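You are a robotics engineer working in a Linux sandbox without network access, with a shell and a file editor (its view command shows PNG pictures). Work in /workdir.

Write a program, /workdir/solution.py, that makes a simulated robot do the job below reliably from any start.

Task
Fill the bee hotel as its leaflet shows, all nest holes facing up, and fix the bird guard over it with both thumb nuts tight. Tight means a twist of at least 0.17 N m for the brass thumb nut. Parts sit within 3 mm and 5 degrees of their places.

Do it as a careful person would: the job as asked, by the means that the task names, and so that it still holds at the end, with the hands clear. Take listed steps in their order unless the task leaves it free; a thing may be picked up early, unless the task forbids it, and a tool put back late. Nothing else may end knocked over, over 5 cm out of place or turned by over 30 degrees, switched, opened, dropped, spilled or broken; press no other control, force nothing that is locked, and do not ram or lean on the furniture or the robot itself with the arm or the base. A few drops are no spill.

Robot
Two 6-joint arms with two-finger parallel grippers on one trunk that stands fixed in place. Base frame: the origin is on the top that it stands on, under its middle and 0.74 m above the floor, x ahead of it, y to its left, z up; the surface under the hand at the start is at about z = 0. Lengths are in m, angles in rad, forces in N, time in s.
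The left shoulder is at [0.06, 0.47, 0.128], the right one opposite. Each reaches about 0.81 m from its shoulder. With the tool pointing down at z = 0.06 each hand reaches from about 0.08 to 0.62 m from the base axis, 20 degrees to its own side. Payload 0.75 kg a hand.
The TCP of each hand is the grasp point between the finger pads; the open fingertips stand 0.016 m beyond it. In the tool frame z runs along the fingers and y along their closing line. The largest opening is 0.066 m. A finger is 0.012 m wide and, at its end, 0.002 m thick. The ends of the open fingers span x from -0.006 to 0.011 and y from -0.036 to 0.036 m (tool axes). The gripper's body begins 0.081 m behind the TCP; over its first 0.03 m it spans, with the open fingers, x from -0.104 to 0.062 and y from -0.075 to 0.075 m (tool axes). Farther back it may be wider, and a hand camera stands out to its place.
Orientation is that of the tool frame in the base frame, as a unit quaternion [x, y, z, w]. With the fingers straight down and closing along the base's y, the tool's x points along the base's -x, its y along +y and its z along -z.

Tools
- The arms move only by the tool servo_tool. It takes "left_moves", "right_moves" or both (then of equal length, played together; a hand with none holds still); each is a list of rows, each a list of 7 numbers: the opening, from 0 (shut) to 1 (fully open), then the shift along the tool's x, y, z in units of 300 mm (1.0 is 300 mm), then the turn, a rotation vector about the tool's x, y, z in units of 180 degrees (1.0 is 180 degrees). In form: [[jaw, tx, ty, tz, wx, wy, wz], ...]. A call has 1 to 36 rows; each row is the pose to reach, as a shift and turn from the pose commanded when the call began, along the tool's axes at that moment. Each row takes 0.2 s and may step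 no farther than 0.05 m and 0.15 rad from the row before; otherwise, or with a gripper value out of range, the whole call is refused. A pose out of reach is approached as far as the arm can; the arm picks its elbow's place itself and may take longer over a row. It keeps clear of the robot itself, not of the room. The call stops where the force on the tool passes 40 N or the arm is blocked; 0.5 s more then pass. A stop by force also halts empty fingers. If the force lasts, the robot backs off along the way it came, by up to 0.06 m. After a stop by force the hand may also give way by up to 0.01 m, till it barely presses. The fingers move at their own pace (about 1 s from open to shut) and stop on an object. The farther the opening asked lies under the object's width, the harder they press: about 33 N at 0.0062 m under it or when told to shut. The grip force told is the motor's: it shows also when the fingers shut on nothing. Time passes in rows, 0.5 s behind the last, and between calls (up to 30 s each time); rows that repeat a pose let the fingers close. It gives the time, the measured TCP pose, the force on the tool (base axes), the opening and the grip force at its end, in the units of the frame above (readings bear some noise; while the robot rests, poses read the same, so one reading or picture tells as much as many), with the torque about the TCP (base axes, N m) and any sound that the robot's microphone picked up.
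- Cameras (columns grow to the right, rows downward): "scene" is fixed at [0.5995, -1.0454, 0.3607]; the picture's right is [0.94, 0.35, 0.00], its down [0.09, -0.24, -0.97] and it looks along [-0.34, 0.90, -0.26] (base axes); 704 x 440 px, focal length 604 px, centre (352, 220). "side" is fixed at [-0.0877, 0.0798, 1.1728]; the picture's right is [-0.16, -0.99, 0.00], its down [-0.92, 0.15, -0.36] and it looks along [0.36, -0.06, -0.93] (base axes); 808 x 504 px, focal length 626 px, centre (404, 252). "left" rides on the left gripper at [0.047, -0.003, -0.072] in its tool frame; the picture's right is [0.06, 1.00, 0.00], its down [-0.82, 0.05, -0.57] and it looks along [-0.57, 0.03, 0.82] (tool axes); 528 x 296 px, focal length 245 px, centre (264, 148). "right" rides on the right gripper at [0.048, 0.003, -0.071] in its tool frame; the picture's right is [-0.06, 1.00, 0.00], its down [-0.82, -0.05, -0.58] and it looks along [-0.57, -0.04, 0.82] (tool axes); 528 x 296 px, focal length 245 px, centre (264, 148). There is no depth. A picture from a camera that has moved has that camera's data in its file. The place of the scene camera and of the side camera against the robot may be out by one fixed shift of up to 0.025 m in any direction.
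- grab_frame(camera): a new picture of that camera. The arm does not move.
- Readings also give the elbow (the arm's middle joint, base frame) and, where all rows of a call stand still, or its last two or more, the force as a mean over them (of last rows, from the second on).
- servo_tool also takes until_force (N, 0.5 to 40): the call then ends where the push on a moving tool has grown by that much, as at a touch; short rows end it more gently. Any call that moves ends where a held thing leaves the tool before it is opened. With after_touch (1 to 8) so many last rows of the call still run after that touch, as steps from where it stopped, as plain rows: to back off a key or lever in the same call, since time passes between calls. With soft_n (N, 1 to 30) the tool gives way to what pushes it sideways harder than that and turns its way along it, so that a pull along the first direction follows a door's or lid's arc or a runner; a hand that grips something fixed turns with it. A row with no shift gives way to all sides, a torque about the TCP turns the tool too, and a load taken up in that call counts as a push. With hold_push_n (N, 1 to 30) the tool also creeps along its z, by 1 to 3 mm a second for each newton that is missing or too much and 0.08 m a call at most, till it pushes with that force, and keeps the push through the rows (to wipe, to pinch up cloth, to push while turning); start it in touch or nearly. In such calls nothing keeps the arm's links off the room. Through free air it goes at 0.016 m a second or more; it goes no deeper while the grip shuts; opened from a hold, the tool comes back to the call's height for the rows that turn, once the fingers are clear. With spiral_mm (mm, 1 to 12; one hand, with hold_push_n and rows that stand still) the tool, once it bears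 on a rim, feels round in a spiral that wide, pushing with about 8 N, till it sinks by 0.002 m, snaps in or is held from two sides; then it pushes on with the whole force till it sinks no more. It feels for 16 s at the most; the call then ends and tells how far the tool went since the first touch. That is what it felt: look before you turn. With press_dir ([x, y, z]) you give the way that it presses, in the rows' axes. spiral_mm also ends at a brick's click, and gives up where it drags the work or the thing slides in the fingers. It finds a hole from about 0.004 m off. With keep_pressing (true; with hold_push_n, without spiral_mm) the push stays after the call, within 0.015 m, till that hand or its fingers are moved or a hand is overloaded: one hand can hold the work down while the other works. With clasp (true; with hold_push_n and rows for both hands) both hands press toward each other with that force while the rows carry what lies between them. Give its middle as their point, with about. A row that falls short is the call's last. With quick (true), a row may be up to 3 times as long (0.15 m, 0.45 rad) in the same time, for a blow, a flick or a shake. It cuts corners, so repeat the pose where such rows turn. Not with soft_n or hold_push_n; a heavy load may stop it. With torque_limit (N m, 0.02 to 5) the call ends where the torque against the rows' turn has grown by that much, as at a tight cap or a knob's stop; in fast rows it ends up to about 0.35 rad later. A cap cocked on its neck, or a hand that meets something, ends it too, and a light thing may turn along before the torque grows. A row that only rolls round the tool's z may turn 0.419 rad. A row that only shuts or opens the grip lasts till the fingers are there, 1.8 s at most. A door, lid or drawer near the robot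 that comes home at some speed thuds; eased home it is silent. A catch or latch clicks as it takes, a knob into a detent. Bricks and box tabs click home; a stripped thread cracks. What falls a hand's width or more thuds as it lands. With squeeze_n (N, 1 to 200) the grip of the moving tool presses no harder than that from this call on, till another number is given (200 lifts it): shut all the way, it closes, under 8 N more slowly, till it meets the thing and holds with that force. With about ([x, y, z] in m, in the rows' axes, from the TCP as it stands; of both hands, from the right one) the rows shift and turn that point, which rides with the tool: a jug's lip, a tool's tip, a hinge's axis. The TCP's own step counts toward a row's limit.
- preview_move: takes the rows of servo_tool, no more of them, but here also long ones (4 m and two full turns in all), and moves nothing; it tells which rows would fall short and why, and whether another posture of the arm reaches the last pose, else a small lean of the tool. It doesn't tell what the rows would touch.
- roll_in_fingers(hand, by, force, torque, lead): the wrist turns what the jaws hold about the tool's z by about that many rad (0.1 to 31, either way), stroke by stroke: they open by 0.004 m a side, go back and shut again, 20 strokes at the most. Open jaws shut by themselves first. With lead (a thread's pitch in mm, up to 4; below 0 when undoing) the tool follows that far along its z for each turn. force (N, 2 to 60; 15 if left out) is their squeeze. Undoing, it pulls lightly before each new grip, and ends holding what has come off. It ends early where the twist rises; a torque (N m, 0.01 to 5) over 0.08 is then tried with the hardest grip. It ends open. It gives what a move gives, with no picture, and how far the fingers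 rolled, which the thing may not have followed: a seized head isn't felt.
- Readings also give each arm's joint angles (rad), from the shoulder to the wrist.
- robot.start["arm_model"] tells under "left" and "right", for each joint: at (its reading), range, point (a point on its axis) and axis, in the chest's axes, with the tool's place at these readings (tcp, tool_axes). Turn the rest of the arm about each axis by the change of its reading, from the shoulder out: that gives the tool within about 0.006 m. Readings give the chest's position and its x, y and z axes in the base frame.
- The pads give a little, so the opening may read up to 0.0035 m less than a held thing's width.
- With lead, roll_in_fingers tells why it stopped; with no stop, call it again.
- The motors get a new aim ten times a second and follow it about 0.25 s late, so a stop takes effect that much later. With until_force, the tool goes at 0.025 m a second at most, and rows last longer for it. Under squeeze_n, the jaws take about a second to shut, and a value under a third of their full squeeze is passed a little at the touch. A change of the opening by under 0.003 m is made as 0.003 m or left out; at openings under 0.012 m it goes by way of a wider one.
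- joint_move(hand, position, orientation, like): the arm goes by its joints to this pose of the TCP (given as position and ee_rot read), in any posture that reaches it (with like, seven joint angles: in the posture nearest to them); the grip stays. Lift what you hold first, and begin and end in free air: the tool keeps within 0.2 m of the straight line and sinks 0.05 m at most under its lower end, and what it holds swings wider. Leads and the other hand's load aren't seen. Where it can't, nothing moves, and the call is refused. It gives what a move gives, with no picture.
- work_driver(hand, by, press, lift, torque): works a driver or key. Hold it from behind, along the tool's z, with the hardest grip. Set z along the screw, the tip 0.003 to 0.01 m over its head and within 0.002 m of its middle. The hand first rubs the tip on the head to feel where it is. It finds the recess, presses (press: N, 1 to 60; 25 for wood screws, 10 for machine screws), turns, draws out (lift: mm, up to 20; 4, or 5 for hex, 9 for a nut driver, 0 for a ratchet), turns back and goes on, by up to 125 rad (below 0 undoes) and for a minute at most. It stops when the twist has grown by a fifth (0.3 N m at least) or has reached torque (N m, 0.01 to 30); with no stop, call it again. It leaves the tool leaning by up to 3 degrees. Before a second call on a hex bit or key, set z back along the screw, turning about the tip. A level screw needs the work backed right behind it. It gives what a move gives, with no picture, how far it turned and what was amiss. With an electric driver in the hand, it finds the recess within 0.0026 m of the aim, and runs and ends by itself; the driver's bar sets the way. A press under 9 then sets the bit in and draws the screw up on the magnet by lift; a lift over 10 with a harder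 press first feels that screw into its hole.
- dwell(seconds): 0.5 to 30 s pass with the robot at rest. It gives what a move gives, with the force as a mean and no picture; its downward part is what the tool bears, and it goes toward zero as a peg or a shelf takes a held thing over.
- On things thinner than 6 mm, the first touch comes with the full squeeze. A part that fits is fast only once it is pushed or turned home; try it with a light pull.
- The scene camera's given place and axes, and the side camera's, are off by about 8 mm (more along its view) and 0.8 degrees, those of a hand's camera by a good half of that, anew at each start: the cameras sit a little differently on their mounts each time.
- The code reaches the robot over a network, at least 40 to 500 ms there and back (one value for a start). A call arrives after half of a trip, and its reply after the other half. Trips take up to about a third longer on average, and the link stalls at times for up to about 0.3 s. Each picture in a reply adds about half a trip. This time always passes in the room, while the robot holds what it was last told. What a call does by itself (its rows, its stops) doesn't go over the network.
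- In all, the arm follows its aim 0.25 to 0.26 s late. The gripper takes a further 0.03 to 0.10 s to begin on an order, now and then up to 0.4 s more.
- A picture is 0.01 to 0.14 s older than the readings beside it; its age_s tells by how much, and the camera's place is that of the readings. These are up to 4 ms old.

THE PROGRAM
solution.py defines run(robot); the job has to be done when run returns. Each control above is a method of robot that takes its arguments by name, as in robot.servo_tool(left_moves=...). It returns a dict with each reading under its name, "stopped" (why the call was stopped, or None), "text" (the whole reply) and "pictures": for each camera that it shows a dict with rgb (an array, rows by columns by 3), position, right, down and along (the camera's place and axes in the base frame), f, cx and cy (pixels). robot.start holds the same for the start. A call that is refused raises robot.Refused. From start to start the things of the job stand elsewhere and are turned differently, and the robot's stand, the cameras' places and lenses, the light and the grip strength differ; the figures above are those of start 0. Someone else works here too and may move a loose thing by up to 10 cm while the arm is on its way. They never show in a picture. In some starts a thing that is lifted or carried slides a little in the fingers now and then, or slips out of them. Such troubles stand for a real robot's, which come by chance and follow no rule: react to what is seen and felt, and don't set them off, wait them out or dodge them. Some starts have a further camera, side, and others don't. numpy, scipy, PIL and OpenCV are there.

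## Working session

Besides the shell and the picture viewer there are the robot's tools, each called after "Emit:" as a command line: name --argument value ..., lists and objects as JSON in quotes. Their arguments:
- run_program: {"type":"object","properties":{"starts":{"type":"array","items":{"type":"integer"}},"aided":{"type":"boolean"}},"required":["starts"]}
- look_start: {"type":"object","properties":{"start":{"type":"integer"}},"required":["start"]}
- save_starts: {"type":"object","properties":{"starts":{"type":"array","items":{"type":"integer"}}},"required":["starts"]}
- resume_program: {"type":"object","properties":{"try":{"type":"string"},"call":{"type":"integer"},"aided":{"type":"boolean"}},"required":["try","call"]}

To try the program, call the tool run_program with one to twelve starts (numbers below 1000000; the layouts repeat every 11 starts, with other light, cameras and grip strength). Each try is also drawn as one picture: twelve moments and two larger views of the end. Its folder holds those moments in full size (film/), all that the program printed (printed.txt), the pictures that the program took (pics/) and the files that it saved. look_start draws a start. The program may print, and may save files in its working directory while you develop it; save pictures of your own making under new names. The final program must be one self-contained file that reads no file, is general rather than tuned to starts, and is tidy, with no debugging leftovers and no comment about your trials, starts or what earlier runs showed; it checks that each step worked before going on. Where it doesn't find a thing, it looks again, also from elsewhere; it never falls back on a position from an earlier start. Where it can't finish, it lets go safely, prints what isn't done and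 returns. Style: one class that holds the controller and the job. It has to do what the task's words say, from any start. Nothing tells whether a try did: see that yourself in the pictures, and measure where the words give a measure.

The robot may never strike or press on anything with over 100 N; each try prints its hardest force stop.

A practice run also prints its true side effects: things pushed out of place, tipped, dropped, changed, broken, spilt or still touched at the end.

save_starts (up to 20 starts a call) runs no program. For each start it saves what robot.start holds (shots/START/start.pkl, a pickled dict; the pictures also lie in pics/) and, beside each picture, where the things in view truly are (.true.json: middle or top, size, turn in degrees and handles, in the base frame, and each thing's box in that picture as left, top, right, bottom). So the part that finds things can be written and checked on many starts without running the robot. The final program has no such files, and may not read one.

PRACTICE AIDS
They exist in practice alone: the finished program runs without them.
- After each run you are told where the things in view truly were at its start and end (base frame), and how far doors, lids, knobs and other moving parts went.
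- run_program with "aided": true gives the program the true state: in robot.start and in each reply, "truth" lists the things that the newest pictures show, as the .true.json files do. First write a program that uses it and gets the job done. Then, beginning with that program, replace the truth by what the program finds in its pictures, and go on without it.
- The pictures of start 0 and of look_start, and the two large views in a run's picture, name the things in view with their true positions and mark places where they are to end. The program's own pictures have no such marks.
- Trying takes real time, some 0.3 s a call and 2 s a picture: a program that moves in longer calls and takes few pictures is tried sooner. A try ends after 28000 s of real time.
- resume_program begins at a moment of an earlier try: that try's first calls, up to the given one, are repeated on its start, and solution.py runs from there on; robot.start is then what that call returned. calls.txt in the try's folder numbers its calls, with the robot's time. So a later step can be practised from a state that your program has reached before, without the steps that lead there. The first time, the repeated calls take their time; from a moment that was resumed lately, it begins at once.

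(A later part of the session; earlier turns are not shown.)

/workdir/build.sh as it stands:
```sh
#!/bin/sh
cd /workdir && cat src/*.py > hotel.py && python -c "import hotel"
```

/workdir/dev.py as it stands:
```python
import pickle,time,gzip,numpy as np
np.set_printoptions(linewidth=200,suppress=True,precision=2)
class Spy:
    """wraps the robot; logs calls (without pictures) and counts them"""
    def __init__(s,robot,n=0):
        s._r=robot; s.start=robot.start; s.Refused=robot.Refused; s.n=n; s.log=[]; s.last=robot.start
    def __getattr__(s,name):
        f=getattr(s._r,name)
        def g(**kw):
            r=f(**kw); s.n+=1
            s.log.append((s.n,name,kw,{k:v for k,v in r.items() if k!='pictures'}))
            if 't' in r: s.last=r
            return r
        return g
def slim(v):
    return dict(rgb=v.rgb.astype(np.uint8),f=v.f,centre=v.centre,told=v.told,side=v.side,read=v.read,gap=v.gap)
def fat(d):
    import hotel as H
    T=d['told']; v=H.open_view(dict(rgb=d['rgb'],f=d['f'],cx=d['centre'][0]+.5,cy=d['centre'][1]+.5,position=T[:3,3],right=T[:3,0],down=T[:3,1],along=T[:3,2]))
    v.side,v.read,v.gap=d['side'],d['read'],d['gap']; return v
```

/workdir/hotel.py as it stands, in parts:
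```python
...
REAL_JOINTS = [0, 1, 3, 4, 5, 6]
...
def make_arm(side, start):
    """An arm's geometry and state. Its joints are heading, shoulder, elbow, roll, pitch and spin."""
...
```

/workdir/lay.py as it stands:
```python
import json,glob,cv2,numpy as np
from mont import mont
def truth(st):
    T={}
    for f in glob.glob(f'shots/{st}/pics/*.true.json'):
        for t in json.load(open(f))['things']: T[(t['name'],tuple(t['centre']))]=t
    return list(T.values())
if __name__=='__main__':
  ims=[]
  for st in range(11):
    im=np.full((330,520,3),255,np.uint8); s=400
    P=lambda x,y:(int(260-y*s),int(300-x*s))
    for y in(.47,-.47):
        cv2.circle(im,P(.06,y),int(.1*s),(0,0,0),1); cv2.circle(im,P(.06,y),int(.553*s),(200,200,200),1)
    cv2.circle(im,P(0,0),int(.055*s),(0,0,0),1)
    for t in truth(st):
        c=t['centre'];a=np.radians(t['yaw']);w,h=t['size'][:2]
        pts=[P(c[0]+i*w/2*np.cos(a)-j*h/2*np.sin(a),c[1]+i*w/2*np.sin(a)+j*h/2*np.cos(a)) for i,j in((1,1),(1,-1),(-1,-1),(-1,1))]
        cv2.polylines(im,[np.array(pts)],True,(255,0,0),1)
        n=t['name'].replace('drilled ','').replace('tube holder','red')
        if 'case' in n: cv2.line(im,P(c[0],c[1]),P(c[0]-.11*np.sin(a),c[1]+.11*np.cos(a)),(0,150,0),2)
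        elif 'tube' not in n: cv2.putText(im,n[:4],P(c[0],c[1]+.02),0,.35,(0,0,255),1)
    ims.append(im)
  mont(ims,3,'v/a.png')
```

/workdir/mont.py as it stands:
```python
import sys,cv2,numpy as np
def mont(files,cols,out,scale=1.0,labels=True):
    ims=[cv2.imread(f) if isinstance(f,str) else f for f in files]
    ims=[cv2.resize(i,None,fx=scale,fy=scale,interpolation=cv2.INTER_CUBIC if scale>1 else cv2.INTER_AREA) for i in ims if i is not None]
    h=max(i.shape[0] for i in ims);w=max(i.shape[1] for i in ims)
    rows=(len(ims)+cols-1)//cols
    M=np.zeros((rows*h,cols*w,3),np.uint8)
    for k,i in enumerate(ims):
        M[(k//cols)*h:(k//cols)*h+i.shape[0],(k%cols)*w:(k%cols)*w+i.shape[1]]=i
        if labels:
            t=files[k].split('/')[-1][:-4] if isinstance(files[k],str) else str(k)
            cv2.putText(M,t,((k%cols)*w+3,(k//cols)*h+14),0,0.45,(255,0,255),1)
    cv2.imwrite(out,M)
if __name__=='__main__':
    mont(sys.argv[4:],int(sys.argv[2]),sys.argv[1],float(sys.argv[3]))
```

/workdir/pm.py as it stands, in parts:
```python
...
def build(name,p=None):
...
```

Emit:
run_program --starts '[0,1,2,3,4,5,6,7,8,9,10]'

```text
start 0: the program ran to its end; ended at 122 s after 79 calls; force stops 0; side effects: none; picture: runs/008_start0/film.png
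truly, at the start (base frame, m): bee hotel case middle [0.344, -0.012, 0.069], turned -88.0 degrees; long divider middle [0.172, 0.292, 0.03], turned -90.0 degrees; short divider middle [0.244, -0.251, 0.03], turned -69.0 degrees; short divider middle [0.259, -0.422, 0.03], turned -76.0 degrees; drilled oak block middle [0.459, -0.31, 0.04], turned -75.0 degrees; tube holder middle [0.387, -0.575, 0.038], turned 67.0 degrees; drilled birch log middle [0.518, 0.027, 0.04], turned 8.0 degrees; bamboo bundle middle [0.348, -0.486, 0.04], turned -88.0 degrees; drilled blue block middle [0.532, -0.137, 0.04], turned -26.0 degrees; reed bundle middle [0.337, -0.322, 0.04], turned -1.0 degrees; card nest tube middle [0.177, -0.111, 0.047], turned -103.0 degrees; card nest tube middle [0.168, -0.152, 0.047], turned -103.0 degrees; card nest tube middle [0.158, -0.192, 0.047], turned -103.0 degrees; card nest tube middle [0.148, -0.233, 0.047], turned -103.0 degrees; lacewing loft middle [0.317, 0.301, 0.042], turned -89.0 degrees; bird guard middle [0.46, 0.265, 0.01], turned -84.0 degrees
truly, at the end (base frame, m): bee hotel case middle [0.344, -0.012, 0.069], turned -88.0 degrees; long divider middle [0.172, 0.292, 0.03], turned -90.0 degrees; short divider middle [0.244, -0.251, 0.03], turned -69.0 degrees; short divider middle [0.259, -0.422, 0.03], turned -76.0 degrees; drilled oak block middle [0.459, -0.31, 0.04], turned -75.0 degrees; tube holder middle [0.387, -0.575, 0.038], turned 67.0 degrees; drilled birch log middle [0.518, 0.027, 0.04], turned 8.0 degrees; bamboo bundle middle [0.348, -0.486, 0.04], turned -88.0 degrees; drilled blue block middle [0.532, -0.137, 0.04], turned -26.0 degrees; reed bundle middle [0.337, -0.322, 0.04], turned -1.0 degrees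; card nest tube middle [0.177, -0.111, 0.047], turned -103.0 degrees; card nest tube middle [0.168, -0.152, 0.047], turned -103.0 degrees; card nest tube middle [0.158, -0.192, 0.047], turned -103.0 degrees; card nest tube middle [0.148, -0.233, 0.047], turned -103.0 degrees; lacewing loft middle [0.317, 0.301, 0.042], turned -89.0 degrees; bird guard middle [0.46, 0.265, 0.01], turned -84.0 degrees
t 122.0 [ 1.12  9.33  1.05  2.07 -3.84  0.53] [ 5.12 15.03 18.6   1.04 15.67  6.83]

start 1: the program ran to its end; ended at 87 s after 78 calls; force stops 0; side effects: none; picture: runs/008_start1/film.png
truly, at the start (base frame, m): bee hotel case middle [0.249, 0.12, 0.069], turned 180.0 degrees; long divider middle [0.228, 0.367, 0.03], turned -81.0 degrees; short divider middle [0.36, -0.15, 0.03], turned -92.0 degrees; short divider middle [0.271, -0.306, 0.03], turned -127.0 degrees; drilled oak block middle [0.628, -0.198, 0.04], turned -6.0 degrees; tube holder middle [0.463, -0.416, 0.038], turned 155.0 degrees; drilled birch log middle [0.466, 0.05, 0.04], turned -83.0 degrees; bamboo bundle middle [0.534, -0.194, 0.04], turned -74.0 degrees; drilled blue block middle [0.435, -0.077, 0.04], turned 27.0 degrees; reed bundle middle [0.467, -0.295, 0.04], turned 62.0 degrees; card nest tube middle [0.265, -0.035, 0.047], turned -93.0 degrees; card nest tube middle [0.263, -0.077, 0.047], turned -93.0 degrees; card nest tube middle [0.261, -0.119, 0.047], turned -93.0 degrees; card nest tube middle [0.258, -0.161, 0.047], turned -93.0 degrees; lacewing loft middle [0.327, 0.407, 0.042], turned -92.0 degrees; bird guard middle [0.447, 0.38, 0.01], turned -85.0 degrees
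truly, at the end (base frame, m): bee hotel case middle [0.249, 0.12, 0.069], turned 180.0 degrees; long divider middle [0.228, 0.367, 0.03], turned -81.0 degrees; short divider middle [0.36, -0.15, 0.03], turned -92.0 degrees; short divider middle [0.271, -0.306, 0.03], turned -127.0 degrees; drilled oak block middle [0.628, -0.198, 0.04], turned -6.0 degrees; tube holder middle [0.463, -0.416, 0.038], turned 155.0 degrees; drilled birch log middle [0.466, 0.05, 0.04], turned -83.0 degrees; bamboo bundle middle [0.534, -0.194, 0.04], turned -74.0 degrees; drilled blue block middle [0.435, -0.077, 0.04], turned 27.0 degrees; reed bundle middle [0.467, -0.295, 0.04], turned 62.0 degrees; card nest tube middle [0.265, -0.035, 0.047], turned -93.0 degrees; card nest tube middle [0.263, -0.077, 0.047], turned -93.0 degrees; card nest tube middle [0.261, -0.119, 0.047], turned -93.0 degrees; card nest tube middle [0.258, -0.161, 0.047], turned -93.0 degrees; lacewing loft middle [0.327, 0.407, 0.042], turned -92.0 degrees; bird guard middle [0.447, 0.38, 0.01], turned -85.0 degrees
t 86.7 [-0.48 11.03 -3.65  0.51 -1.83 -0.88] [ 5.13 13.69 13.49  1.9  12.19  9.02]

start 2: the program ran to its end; ended at 102 s after 78 calls; force stops 0; side effects: none; picture: runs/008_start2/film.png
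truly, at the start (base frame, m): bee hotel case middle [0.362, 0.125, 0.069], turned -91.0 degrees; long divider middle [0.218, 0.368, 0.03], turned -90.0 degrees; short divider middle [0.403, -0.117, 0.03], turned -88.0 degrees; short divider middle [0.369, -0.272, 0.03], turned -85.0 degrees; drilled oak block middle [0.572, -0.12, 0.04], turned 5.0 degrees; tube holder middle [0.455, -0.27, 0.038], turned -43.0 degrees; drilled birch log middle [0.442, -0.41, 0.04], turned 52.0 degrees; bamboo bundle middle [0.557, 0.099, 0.04], turned 19.0 degrees; drilled blue block middle [0.196, 0.006, 0.04], turned -109.0 degrees; reed bundle middle [0.546, -0.339, 0.04], turned 76.0 degrees; card nest tube middle [0.273, -0.112, 0.047], turned -98.0 degrees; card nest tube middle [0.267, -0.154, 0.047], turned -98.0 degrees; card nest tube middle [0.261, -0.195, 0.047], turned -98.0 degrees; card nest tube middle [0.255, -0.237, 0.047], turned -98.0 degrees; lacewing loft middle [0.109, 0.232, 0.042], turned 125.0 degrees; bird guard middle [0.368, 0.459, 0.01], turned 113.0 degrees
truly, at the end (base frame, m): bee hotel case middle [0.362, 0.125, 0.069], turned -91.0 degrees; long divider middle [0.218, 0.368, 0.03], turned -90.0 degrees; short divider middle [0.403, -0.117, 0.03], turned -88.0 degrees; short divider middle [0.369, -0.272, 0.03], turned -85.0 degrees; drilled oak block middle [0.572, -0.12, 0.04], turned 5.0 degrees; tube holder middle [0.455, -0.27, 0.038], turned -43.0 degrees; drilled birch log middle [0.442, -0.41, 0.04], turned 52.0 degrees; bamboo bundle middle [0.557, 0.099, 0.04], turned 19.0 degrees; drilled blue block middle [0.196, 0.006, 0.04], turned -109.0 degrees; reed bundle middle [0.546, -0.339, 0.04], turned 76.0 degrees; card nest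 tube middle [0.273, -0.112, 0.047], turned -98.0 degrees; card nest tube middle [0.267, -0.154, 0.047], turned -98.0 degrees; card nest tube middle [0.261, -0.195, 0.047], turned -98.0 degrees; card nest tube middle [0.255, -0.237, 0.047], turned -98.0 degrees; lacewing loft middle [0.109, 0.232, 0.042], turned 125.0 degrees; bird guard middle [0.368, 0.459, 0.01], turned 113.0 degrees
t 102.0 [-0.46  9.36 -5.19  0.08  0.49 -0.67] [ 5.32 12.7   9.52  1.86  9.51  6.61]

start 3: the program ran to its end; ended at 83 s after 78 calls; force stops 0; side effects: none; picture: runs/008_start3/film.png
truly, at the start (base frame, m): bee hotel case middle [0.359, 0.109, 0.069], turned -91.0 degrees; long divider middle [0.272, 0.354, 0.03], turned -111.0 degrees; short divider middle [0.372, -0.143, 0.03], turned -89.0 degrees; short divider middle [0.318, -0.293, 0.03], turned -89.0 degrees; drilled oak block middle [0.391, -0.446, 0.04], turned 92.0 degrees; tube holder middle [0.547, -0.378, 0.038], turned 178.0 degrees; drilled birch log middle [0.374, -0.339, 0.04], turned 11.0 degrees; bamboo bundle middle [0.455, -0.169, 0.04], turned 147.0 degrees; drilled blue block middle [0.573, -0.184, 0.04], turned -125.0 degrees; reed bundle middle [0.097, -0.253, 0.04], turned 124.0 degrees; card nest tube middle [0.27, -0.114, 0.047], turned -99.0 degrees; card nest tube middle [0.264, -0.156, 0.047], turned -99.0 degrees; card nest tube middle [0.257, -0.197, 0.047], turned -99.0 degrees; card nest tube middle [0.251, -0.239, 0.047], turned -99.0 degrees; lacewing loft middle [0.162, 0.194, 0.042], turned 98.0 degrees; bird guard middle [0.406, 0.408, 0.01], turned -98.0 degrees
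truly, at the end (base frame, m): bee hotel case middle [0.359, 0.109, 0.069], turned -91.0 degrees; long divider middle [0.272, 0.354, 0.03], turned -111.0 degrees; short divider middle [0.372, -0.143, 0.03], turned -89.0 degrees; short divider middle [0.318, -0.293, 0.03], turned -89.0 degrees; drilled oak block middle [0.391, -0.446, 0.04], turned 92.0 degrees; tube holder middle [0.547, -0.378, 0.038], turned 178.0 degrees; drilled birch log middle [0.374, -0.339, 0.04], turned 11.0 degrees; bamboo bundle middle [0.455, -0.169, 0.04], turned 147.0 degrees; drilled blue block middle [0.573, -0.184, 0.04], turned -125.0 degrees; reed bundle middle [0.097, -0.253, 0.04], turned 124.0 degrees; card nest tube middle [0.27, -0.114, 0.047], turned -99.0 degrees; card nest tube middle [0.264, -0.156, 0.047], turned -99.0 degrees; card nest tube middle [0.257, -0.197, 0.047], turned -99.0 degrees; card nest tube middle [0.251, -0.239, 0.047], turned -99.0 degrees; lacewing loft middle [0.162, 0.194, 0.042], turned 98.0 degrees; bird guard middle [0.406, 0.408, 0.01], turned -98.0 degrees
t 83.2 [-1.12  7.12  0.67  1.24 -2.53 -1.59] [ 4.96  8.28 10.06  1.59  8.2   8.08]

start 4: the program ran to its end; ended at 85 s after 78 calls; force stops 0; side effects: none; picture: runs/008_start4/film.png
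truly, at the start (base frame, m): bee hotel case middle [0.351, 0.089, 0.069], turned -7.0 degrees; long divider middle [0.213, 0.382, 0.03], turned -74.0 degrees; short divider middle [0.366, -0.129, 0.03], turned -80.0 degrees; short divider middle [0.325, -0.197, 0.03], turned -90.0 degrees; drilled oak block middle [0.435, -0.145, 0.04], turned 36.0 degrees; tube holder middle [0.472, -0.447, 0.038], turned 8.0 degrees; drilled birch log middle [0.617, -0.204, 0.04], turned -22.0 degrees; bamboo bundle middle [0.145, -0.092, 0.04], turned -132.0 degrees; drilled blue block middle [0.619, 0.06, 0.04], turned -21.0 degrees; reed bundle middle [0.474, -0.295, 0.04], turned 114.0 degrees; card nest tube middle [0.236, -0.144, 0.047], turned -80.0 degrees; card nest tube middle [0.244, -0.185, 0.047], turned -80.0 degrees; card nest tube middle [0.251, -0.226, 0.047], turned -80.0 degrees; card nest tube middle [0.259, -0.268, 0.047], turned -80.0 degrees; lacewing loft middle [0.327, 0.34, 0.042], turned -85.0 degrees; bird guard middle [0.45, 0.385, 0.01], turned -90.0 degrees
truly, at the end (base frame, m): bee hotel case middle [0.351, 0.089, 0.069], turned -7.0 degrees; long divider middle [0.213, 0.382, 0.03], turned -74.0 degrees; short divider middle [0.366, -0.129, 0.03], turned -80.0 degrees; short divider middle [0.325, -0.197, 0.03], turned -90.0 degrees; drilled oak block middle [0.435, -0.145, 0.04], turned 36.0 degrees; tube holder middle [0.472, -0.447, 0.038], turned 8.0 degrees; drilled birch log middle [0.617, -0.204, 0.04], turned -22.0 degrees; bamboo bundle middle [0.145, -0.092, 0.04], turned -132.0 degrees; drilled blue block middle [0.619, 0.06, 0.04], turned -21.0 degrees; reed bundle middle [0.474, -0.295, 0.04], turned 114.0 degrees; card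 nest tube middle [0.236, -0.144, 0.047], turned -80.0 degrees; card nest tube middle [0.244, -0.185, 0.047], turned -80.0 degrees; card nest tube middle [0.251, -0.226, 0.047], turned -80.0 degrees; card nest tube middle [0.259, -0.268, 0.047], turned -80.0 degrees; lacewing loft middle [0.327, 0.34, 0.042], turned -85.0 degrees; bird guard middle [0.45, 0.385, 0.01], turned -90.0 degrees
t 84.7 [ 0.26 13.54 -7.31 -0.8   0.14 -0.11] [ 5.42 13.47 14.11  1.4   9.9   7.89]

start 5: the program ran to its end; ended at 97 s after 78 calls; force stops 0; side effects: none; picture: runs/008_start5/film.png
truly, at the start (base frame, m): bee hotel case middle [0.266, 0.047, 0.069], turned 6.0 degrees; long divider middle [0.25, 0.341, 0.03], turned -85.0 degrees; short divider middle [0.407, -0.165, 0.03], turned -122.0 degrees; short divider middle [0.341, -0.319, 0.03], turned -72.0 degrees; drilled oak block middle [0.233, -0.368, 0.04], turned -5.0 degrees; tube holder middle [0.495, -0.132, 0.038], turned 28.0 degrees; drilled birch log middle [0.674, -0.132, 0.04], turned -141.0 degrees; bamboo bundle middle [0.456, 0.103, 0.04], turned 85.0 degrees; drilled blue block middle [0.39, -0.456, 0.04], turned 180.0 degrees; reed bundle middle [0.525, -0.317, 0.04], turned -10.0 degrees; card nest tube middle [0.271, -0.166, 0.047], turned -92.0 degrees; card nest tube middle [0.27, -0.208, 0.047], turned -92.0 degrees; card nest tube middle [0.269, -0.25, 0.047], turned -92.0 degrees; card nest tube middle [0.268, -0.292, 0.047], turned -92.0 degrees; lacewing loft middle [0.325, 0.296, 0.042], turned -95.0 degrees; bird guard middle [0.445, 0.309, 0.01], turned -91.0 degrees
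truly, at the end (base frame, m): bee hotel case middle [0.266, 0.047, 0.069], turned 6.0 degrees; long divider middle [0.25, 0.341, 0.03], turned -85.0 degrees; short divider middle [0.407, -0.165, 0.03], turned -122.0 degrees; short divider middle [0.341, -0.319, 0.03], turned -72.0 degrees; drilled oak block middle [0.233, -0.368, 0.04], turned -5.0 degrees; tube holder middle [0.495, -0.132, 0.038], turned 28.0 degrees; drilled birch log middle [0.674, -0.132, 0.04], turned -141.0 degrees; bamboo bundle middle [0.456, 0.103, 0.04], turned 85.0 degrees; drilled blue block middle [0.39, -0.456, 0.04], turned 180.0 degrees; reed bundle middle [0.525, -0.317, 0.04], turned -10.0 degrees; card nest tube middle [0.271, -0.166, 0.047], turned -92.0 degrees; card nest tube middle [0.27, -0.208, 0.047], turned -92.0 degrees; card nest tube middle [0.269, -0.25, 0.047], turned -92.0 degrees; card nest tube middle [0.268, -0.292, 0.047], turned -92.0 degrees; lacewing loft middle [0.325, 0.296, 0.042], turned -95.0 degrees; bird guard middle [0.445, 0.309, 0.01], turned -91.0 degrees
t 96.6 [-0.71  9.99 -4.37 -1.   -0.34 -1.03] [ 5.44 10.42 14.34  2.68 11.19  7.07]

start 6: the program ran to its end; ended at 84 s after 78 calls; force stops 0; side effects: none; picture: runs/008_start6/film.png
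truly, at the start (base frame, m): bee hotel case middle [0.357, 0.043, 0.069], turned -176.0 degrees; long divider middle [0.213, 0.278, 0.03], turned -68.0 degrees; short divider middle [0.382, -0.198, 0.03], turned -81.0 degrees; short divider middle [0.294, -0.409, 0.03], turned -85.0 degrees; drilled oak block middle [0.474, -0.214, 0.04], turned -27.0 degrees; tube holder middle [0.598, -0.103, 0.038], turned 18.0 degrees; drilled birch log middle [0.567, -0.015, 0.04], turned 17.0 degrees; bamboo bundle middle [0.125, -0.168, 0.04], turned 62.0 degrees; drilled blue block middle [0.652, -0.26, 0.04], turned 35.0 degrees; reed bundle middle [0.386, -0.473, 0.04], turned -25.0 degrees; card nest tube middle [0.247, -0.159, 0.047], turned -96.0 degrees; card nest tube middle [0.242, -0.201, 0.047], turned -96.0 degrees; card nest tube middle [0.238, -0.243, 0.047], turned -96.0 degrees; card nest tube middle [0.234, -0.285, 0.047], turned -96.0 degrees; lacewing loft middle [0.343, 0.308, 0.042], turned -87.0 degrees; bird guard middle [0.462, 0.313, 0.01], turned 88.0 degrees
truly, at the end (base frame, m): bee hotel case middle [0.357, 0.043, 0.069], turned -176.0 degrees; long divider middle [0.213, 0.278, 0.03], turned -68.0 degrees; short divider middle [0.382, -0.198, 0.03], turned -81.0 degrees; short divider middle [0.294, -0.409, 0.03], turned -85.0 degrees; drilled oak block middle [0.474, -0.214, 0.04], turned -27.0 degrees; tube holder middle [0.598, -0.103, 0.038], turned 18.0 degrees; drilled birch log middle [0.567, -0.015, 0.04], turned 17.0 degrees; bamboo bundle middle [0.125, -0.168, 0.04], turned 62.0 degrees; drilled blue block middle [0.652, -0.26, 0.04], turned 35.0 degrees; reed bundle middle [0.386, -0.473, 0.04], turned -25.0 degrees; card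 nest tube middle [0.247, -0.159, 0.047], turned -96.0 degrees; card nest tube middle [0.242, -0.201, 0.047], turned -96.0 degrees; card nest tube middle [0.238, -0.243, 0.047], turned -96.0 degrees; card nest tube middle [0.234, -0.285, 0.047], turned -96.0 degrees; lacewing loft middle [0.343, 0.308, 0.042], turned -87.0 degrees; bird guard middle [0.462, 0.313, 0.01], turned 88.0 degrees
t 84.3 [ 0.58 10.45 -3.88 -0.25 -0.67  0.47] [ 4.22 12.5  13.06  1.89  7.76  6.99]

start 7: the program ran to its end; ended at 87 s after 78 calls; force stops 0; side effects: none; picture: runs/008_start7/film.png
truly, at the start (base frame, m): bee hotel case middle [0.363, 0.065, 0.069], turned -84.0 degrees; long divider middle [0.257, 0.37, 0.03], turned -89.0 degrees; short divider middle [0.35, -0.219, 0.03], turned -89.0 degrees; short divider middle [0.319, -0.36, 0.03], turned -90.0 degrees; drilled oak block middle [0.627, -0.299, 0.04], turned -108.0 degrees; tube holder middle [0.405, -0.224, 0.038], turned -165.0 degrees; drilled birch log middle [0.405, -0.128, 0.04], turned 16.0 degrees; bamboo bundle middle [0.107, -0.069, 0.04], turned 139.0 degrees; drilled blue block middle [0.606, -0.143, 0.04], turned -70.0 degrees; reed bundle middle [0.537, -0.344, 0.04], turned 164.0 degrees; card nest tube middle [0.23, -0.161, 0.047], turned -70.0 degrees; card nest tube middle [0.244, -0.201, 0.047], turned -70.0 degrees; card nest tube middle [0.258, -0.24, 0.047], turned -70.0 degrees; card nest tube middle [0.273, -0.28, 0.047], turned -70.0 degrees; lacewing loft middle [0.146, 0.128, 0.042], turned -82.0 degrees; bird guard middle [0.377, 0.359, 0.01], turned 98.0 degrees
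truly, at the end (base frame, m): bee hotel case middle [0.363, 0.065, 0.069], turned -84.0 degrees; long divider middle [0.257, 0.37, 0.03], turned -89.0 degrees; short divider middle [0.35, -0.219, 0.03], turned -89.0 degrees; short divider middle [0.319, -0.36, 0.03], turned -90.0 degrees; drilled oak block middle [0.627, -0.299, 0.04], turned -108.0 degrees; tube holder middle [0.405, -0.224, 0.038], turned -165.0 degrees; drilled birch log middle [0.405, -0.128, 0.04], turned 16.0 degrees; bamboo bundle middle [0.107, -0.069, 0.04], turned 139.0 degrees; drilled blue block middle [0.606, -0.143, 0.04], turned -70.0 degrees; reed bundle middle [0.537, -0.344, 0.04], turned 164.0 degrees; card nest tube middle [0.23, -0.161, 0.047], turned -70.0 degrees; card nest tube middle [0.244, -0.201, 0.047], turned -70.0 degrees; card nest tube middle [0.258, -0.24, 0.047], turned -70.0 degrees; card nest tube middle [0.273, -0.28, 0.047], turned -70.0 degrees; lacewing loft middle [0.146, 0.128, 0.042], turned -82.0 degrees; bird guard middle [0.377, 0.359, 0.01], turned 98.0 degrees
t 86.5 [-0.65  9.41  0.11  0.79 -1.68 -0.68] [ 5.29 14.79 13.76  1.23 10.78  7.79]

start 8: the program ran to its end; ended at 90 s after 78 calls; force stops 0; side effects: none; picture: runs/008_start8/film.png
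truly, at the start (base frame, m): bee hotel case middle [0.36, 0.009, 0.069], turned -90.0 degrees; long divider middle [0.187, 0.16, 0.03], turned -94.0 degrees; short divider middle [0.306, -0.215, 0.03], turned -92.0 degrees; short divider middle [0.341, -0.397, 0.03], turned -114.0 degrees; drilled oak block middle [0.626, -0.176, 0.04], turned -152.0 degrees; tube holder middle [0.679, -0.307, 0.038], turned 43.0 degrees; drilled birch log middle [0.095, -0.135, 0.04], turned 0.0 degrees; bamboo bundle middle [0.462, -0.328, 0.04], turned 74.0 degrees; drilled blue block middle [0.53, -0.14, 0.04], turned 167.0 degrees; reed bundle middle [0.539, -0.351, 0.04], turned 89.0 degrees; card nest tube middle [0.249, -0.195, 0.047], turned -85.0 degrees; card nest tube middle [0.252, -0.237, 0.047], turned -85.0 degrees; card nest tube middle [0.256, -0.279, 0.047], turned -85.0 degrees; card nest tube middle [0.26, -0.321, 0.047], turned -85.0 degrees; lacewing loft middle [0.097, 0.165, 0.042], turned 93.0 degrees; bird guard middle [0.402, 0.317, 0.01], turned 116.0 degrees
truly, at the end (base frame, m): bee hotel case middle [0.36, 0.009, 0.069], turned -90.0 degrees; long divider middle [0.187, 0.16, 0.03], turned -94.0 degrees; short divider middle [0.306, -0.215, 0.03], turned -92.0 degrees; short divider middle [0.341, -0.397, 0.03], turned -114.0 degrees; drilled oak block middle [0.626, -0.176, 0.04], turned -152.0 degrees; tube holder middle [0.679, -0.307, 0.038], turned 43.0 degrees; drilled birch log middle [0.095, -0.135, 0.04], turned 0.0 degrees; bamboo bundle middle [0.462, -0.328, 0.04], turned 74.0 degrees; drilled blue block middle [0.53, -0.14, 0.04], turned 167.0 degrees; reed bundle middle [0.539, -0.351, 0.04], turned 89.0 degrees; card nest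 tube middle [0.249, -0.195, 0.047], turned -85.0 degrees; card nest tube middle [0.252, -0.237, 0.047], turned -85.0 degrees; card nest tube middle [0.256, -0.279, 0.047], turned -85.0 degrees; card nest tube middle [0.26, -0.321, 0.047], turned -85.0 degrees; lacewing loft middle [0.097, 0.165, 0.042], turned 93.0 degrees; bird guard middle [0.402, 0.317, 0.01], turned 116.0 degrees
t 89.5 [ 1.36  9.26 -3.15 -0.07 -1.32  1.33] [ 5.35 12.22 12.42  2.07  9.37  7.55]

start 9: the program ran to its end; ended at 89 s after 78 calls; force stops 0; side effects: none; picture: runs/008_start9/film.png
truly, at the start (base frame, m): bee hotel case middle [0.333, 0.063, 0.069], turned -176.0 degrees; long divider middle [0.123, 0.238, 0.03], turned -112.0 degrees; short divider middle [0.413, -0.156, 0.03], turned -116.0 degrees; short divider middle [0.324, -0.39, 0.03], turned -92.0 degrees; drilled oak block middle [0.267, -0.388, 0.04], turned 88.0 degrees; tube holder middle [0.385, -0.33, 0.038], turned 87.0 degrees; drilled birch log middle [0.532, -0.248, 0.04], turned -161.0 degrees; bamboo bundle middle [0.523, -0.35, 0.04], turned 77.0 degrees; drilled blue block middle [0.683, -0.249, 0.04], turned -98.0 degrees; reed bundle middle [0.223, -0.437, 0.04], turned -175.0 degrees; card nest tube middle [0.256, -0.156, 0.047], turned -85.0 degrees; card nest tube middle [0.259, -0.198, 0.047], turned -85.0 degrees; card nest tube middle [0.263, -0.24, 0.047], turned -85.0 degrees; card nest tube middle [0.266, -0.281, 0.047], turned -85.0 degrees; lacewing loft middle [0.33, 0.32, 0.042], turned -88.0 degrees; bird guard middle [0.45, 0.358, 0.01], turned -95.0 degrees
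truly, at the end (base frame, m): bee hotel case middle [0.333, 0.063, 0.069], turned -176.0 degrees; long divider middle [0.123, 0.238, 0.03], turned -112.0 degrees; short divider middle [0.413, -0.156, 0.03], turned -116.0 degrees; short divider middle [0.324, -0.39, 0.03], turned -92.0 degrees; drilled oak block middle [0.267, -0.388, 0.04], turned 88.0 degrees; tube holder middle [0.385, -0.33, 0.038], turned 87.0 degrees; drilled birch log middle [0.532, -0.248, 0.04], turned -161.0 degrees; bamboo bundle middle [0.523, -0.35, 0.04], turned 77.0 degrees; drilled blue block middle [0.683, -0.249, 0.04], turned -98.0 degrees; reed bundle middle [0.223, -0.437, 0.04], turned -175.0 degrees; card nest tube middle [0.256, -0.156, 0.047], turned -85.0 degrees; card nest tube middle [0.259, -0.198, 0.047], turned -85.0 degrees; card nest tube middle [0.263, -0.24, 0.047], turned -85.0 degrees; card nest tube middle [0.266, -0.281, 0.047], turned -85.0 degrees; lacewing loft middle [0.33, 0.32, 0.042], turned -88.0 degrees; bird guard middle [0.45, 0.358, 0.01], turned -95.0 degrees
t 89.3 [ 1.32  9.5  -0.99  1.02 -2.7  -3.12] [ 5.66 10.2  15.25  1.89 11.16  5.06]

start 10: the program ran to its end; ended at 84 s after 78 calls; force stops 0; side effects: none; picture: runs/008_start10/film.png
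truly, at the start (base frame, m): bee hotel case middle [0.352, -0.012, 0.069], turned 95.0 degrees; long divider middle [0.153, 0.232, 0.03], turned -105.0 degrees; short divider middle [0.323, -0.235, 0.03], turned -90.0 degrees; short divider middle [0.321, -0.398, 0.03], turned -96.0 degrees; drilled oak block middle [0.568, -0.272, 0.04], turned -19.0 degrees; tube holder middle [0.254, -0.541, 0.038], turned 125.0 degrees; drilled birch log middle [0.147, -0.168, 0.04], turned 91.0 degrees; bamboo bundle middle [0.21, -0.414, 0.04], turned 144.0 degrees; drilled blue block middle [0.128, -0.087, 0.04], turned -171.0 degrees; reed bundle middle [0.387, -0.398, 0.04], turned -138.0 degrees; card nest tube middle [0.234, -0.217, 0.047], turned -78.0 degrees; card nest tube middle [0.243, -0.259, 0.047], turned -78.0 degrees; card nest tube middle [0.252, -0.3, 0.047], turned -78.0 degrees; card nest tube middle [0.261, -0.341, 0.047], turned -78.0 degrees; lacewing loft middle [0.33, 0.32, 0.042], turned -93.0 degrees; bird guard middle [0.446, 0.269, 0.01], turned -89.0 degrees
truly, at the end (base frame, m): bee hotel case middle [0.352, -0.012, 0.069], turned 95.0 degrees; long divider middle [0.153, 0.232, 0.03], turned -105.0 degrees; short divider middle [0.323, -0.235, 0.03], turned -90.0 degrees; short divider middle [0.321, -0.398, 0.03], turned -96.0 degrees; drilled oak block middle [0.568, -0.272, 0.04], turned -19.0 degrees; tube holder middle [0.254, -0.541, 0.038], turned 125.0 degrees; drilled birch log middle [0.147, -0.168, 0.04], turned 91.0 degrees; bamboo bundle middle [0.21, -0.414, 0.04], turned 144.0 degrees; drilled blue block middle [0.128, -0.087, 0.04], turned -171.0 degrees; reed bundle middle [0.387, -0.398, 0.04], turned -138.0 degrees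; card nest tube middle [0.234, -0.217, 0.047], turned -78.0 degrees; card nest tube middle [0.243, -0.259, 0.047], turned -78.0 degrees; card nest tube middle [0.252, -0.3, 0.047], turned -78.0 degrees; card nest tube middle [0.261, -0.341, 0.047], turned -78.0 degrees; lacewing loft middle [0.33, 0.32, 0.042], turned -93.0 degrees; bird guard middle [0.446, 0.269, 0.01], turned -89.0 degrees
t 84.3 [-0.79  6.87 -1.41 -1.99 -1.77 -5.56] [ 4.04  8.13 15.29  1.64 11.28  4.78]
```

```bash
cd /workdir
python - <<'E'
import pickle,numpy as np
from hotel import *
from dev import *
from mont import mont
D=pickle.load(open('runs/008_start4/survey.pkl','rb'))
mont([v['rgb'][:,:,::-1].copy() for v in D['views']],6,'v/a.png',0.6)
A={h:make_arm(h,D['start']) for h in('left','right')}
i=0;t0=0
for k,(n,name,kw,r) in enumerate(D['log']):
    if name=='grab_frame':
        v=D['views'][i];i+=1;a=A[v['side']];p=D['log'][k-1]; 
        if i<18: print(len(list(p[2].values())[0]),round(p[3]['t']-t0,1),(v['read']-np.array(p[3][a.side+'_joint angles'])[REAL_JOINTS]*a.signs)*1000)
        t0=p[3]['t']
print(D['log'][0][3]['t'],D['log'][0][3]['text'][:300])
E
```

```text
2 8.7 [-3.63 -2.01  2.58  0.56 -0.57 -1.47]
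6 1.9 [-4.29  0.79 -0.46 -0.13 -0.69 -2.6 ]
6 2.0 [-4.15  0.59  0.05 -1.14 -2.82 -1.42]
4 1.5 [ 0.67  3.8  -4.16 -1.18 -2.22  1.34]
5 1.7 [ 1.31  0.65 -0.69 -0.78 -0.93 -0.48]
5 1.8 [ 1.62 -0.7  -0.34 -0.57 -1.77 -0.63]
5 1.7 [ 4.48 -0.39 -0.31 -0.4  -1.86  2.17]
4 1.5 [-0.62  1.51 -4.56 -0.48 -0.82  0.76]
4 1.6 [-3.09 -0.06 -0.88 -0.58 -1.29  0.  ]
4 1.5 [-2.78 -0.16 -0.45 -0.85 -0.39 -2.55]
4 1.7 [-0.54  1.68 -3.63 -2.07 -0.35  0.07]
4 1.6 [-1.55  1.08  0.53 -1.97 -1.43 -2.05]
3 1.3 [-1.8   0.32 -1.51 -1.56 -0.23 -0.56]
9 7.0 [-0.28 -1.99  3.55  1.06  1.36 -2.44]
5 1.7 [ 0.74 -2.54  5.34  0.73  0.48 -0.16]
5 1.8 [-0.04 -4.32  8.26  2.4   0.02 -0.13]
5 1.8 [-0.84 -7.69 13.56  2.18 -3.33 -0.13]
0.8 t: 0.8
left_position: [0.3421, 0.0917, 0.2385]
left_ee_rot: [0.001, 1.0, 0.005, -0.003]
left_wrist_force: [-3.4, 3.3, -4.4]
left_ft_torque: [-0.08, -0.15, 0.02]
left_finger_gap: 0.0661
left_grasp_force: 0.1
left_joint angles: [0.93, 0.438, 0.0, 0.92, 0.0, 1.798, 0.929]
left_elbow: [0.1681, 0.325, 0.
```

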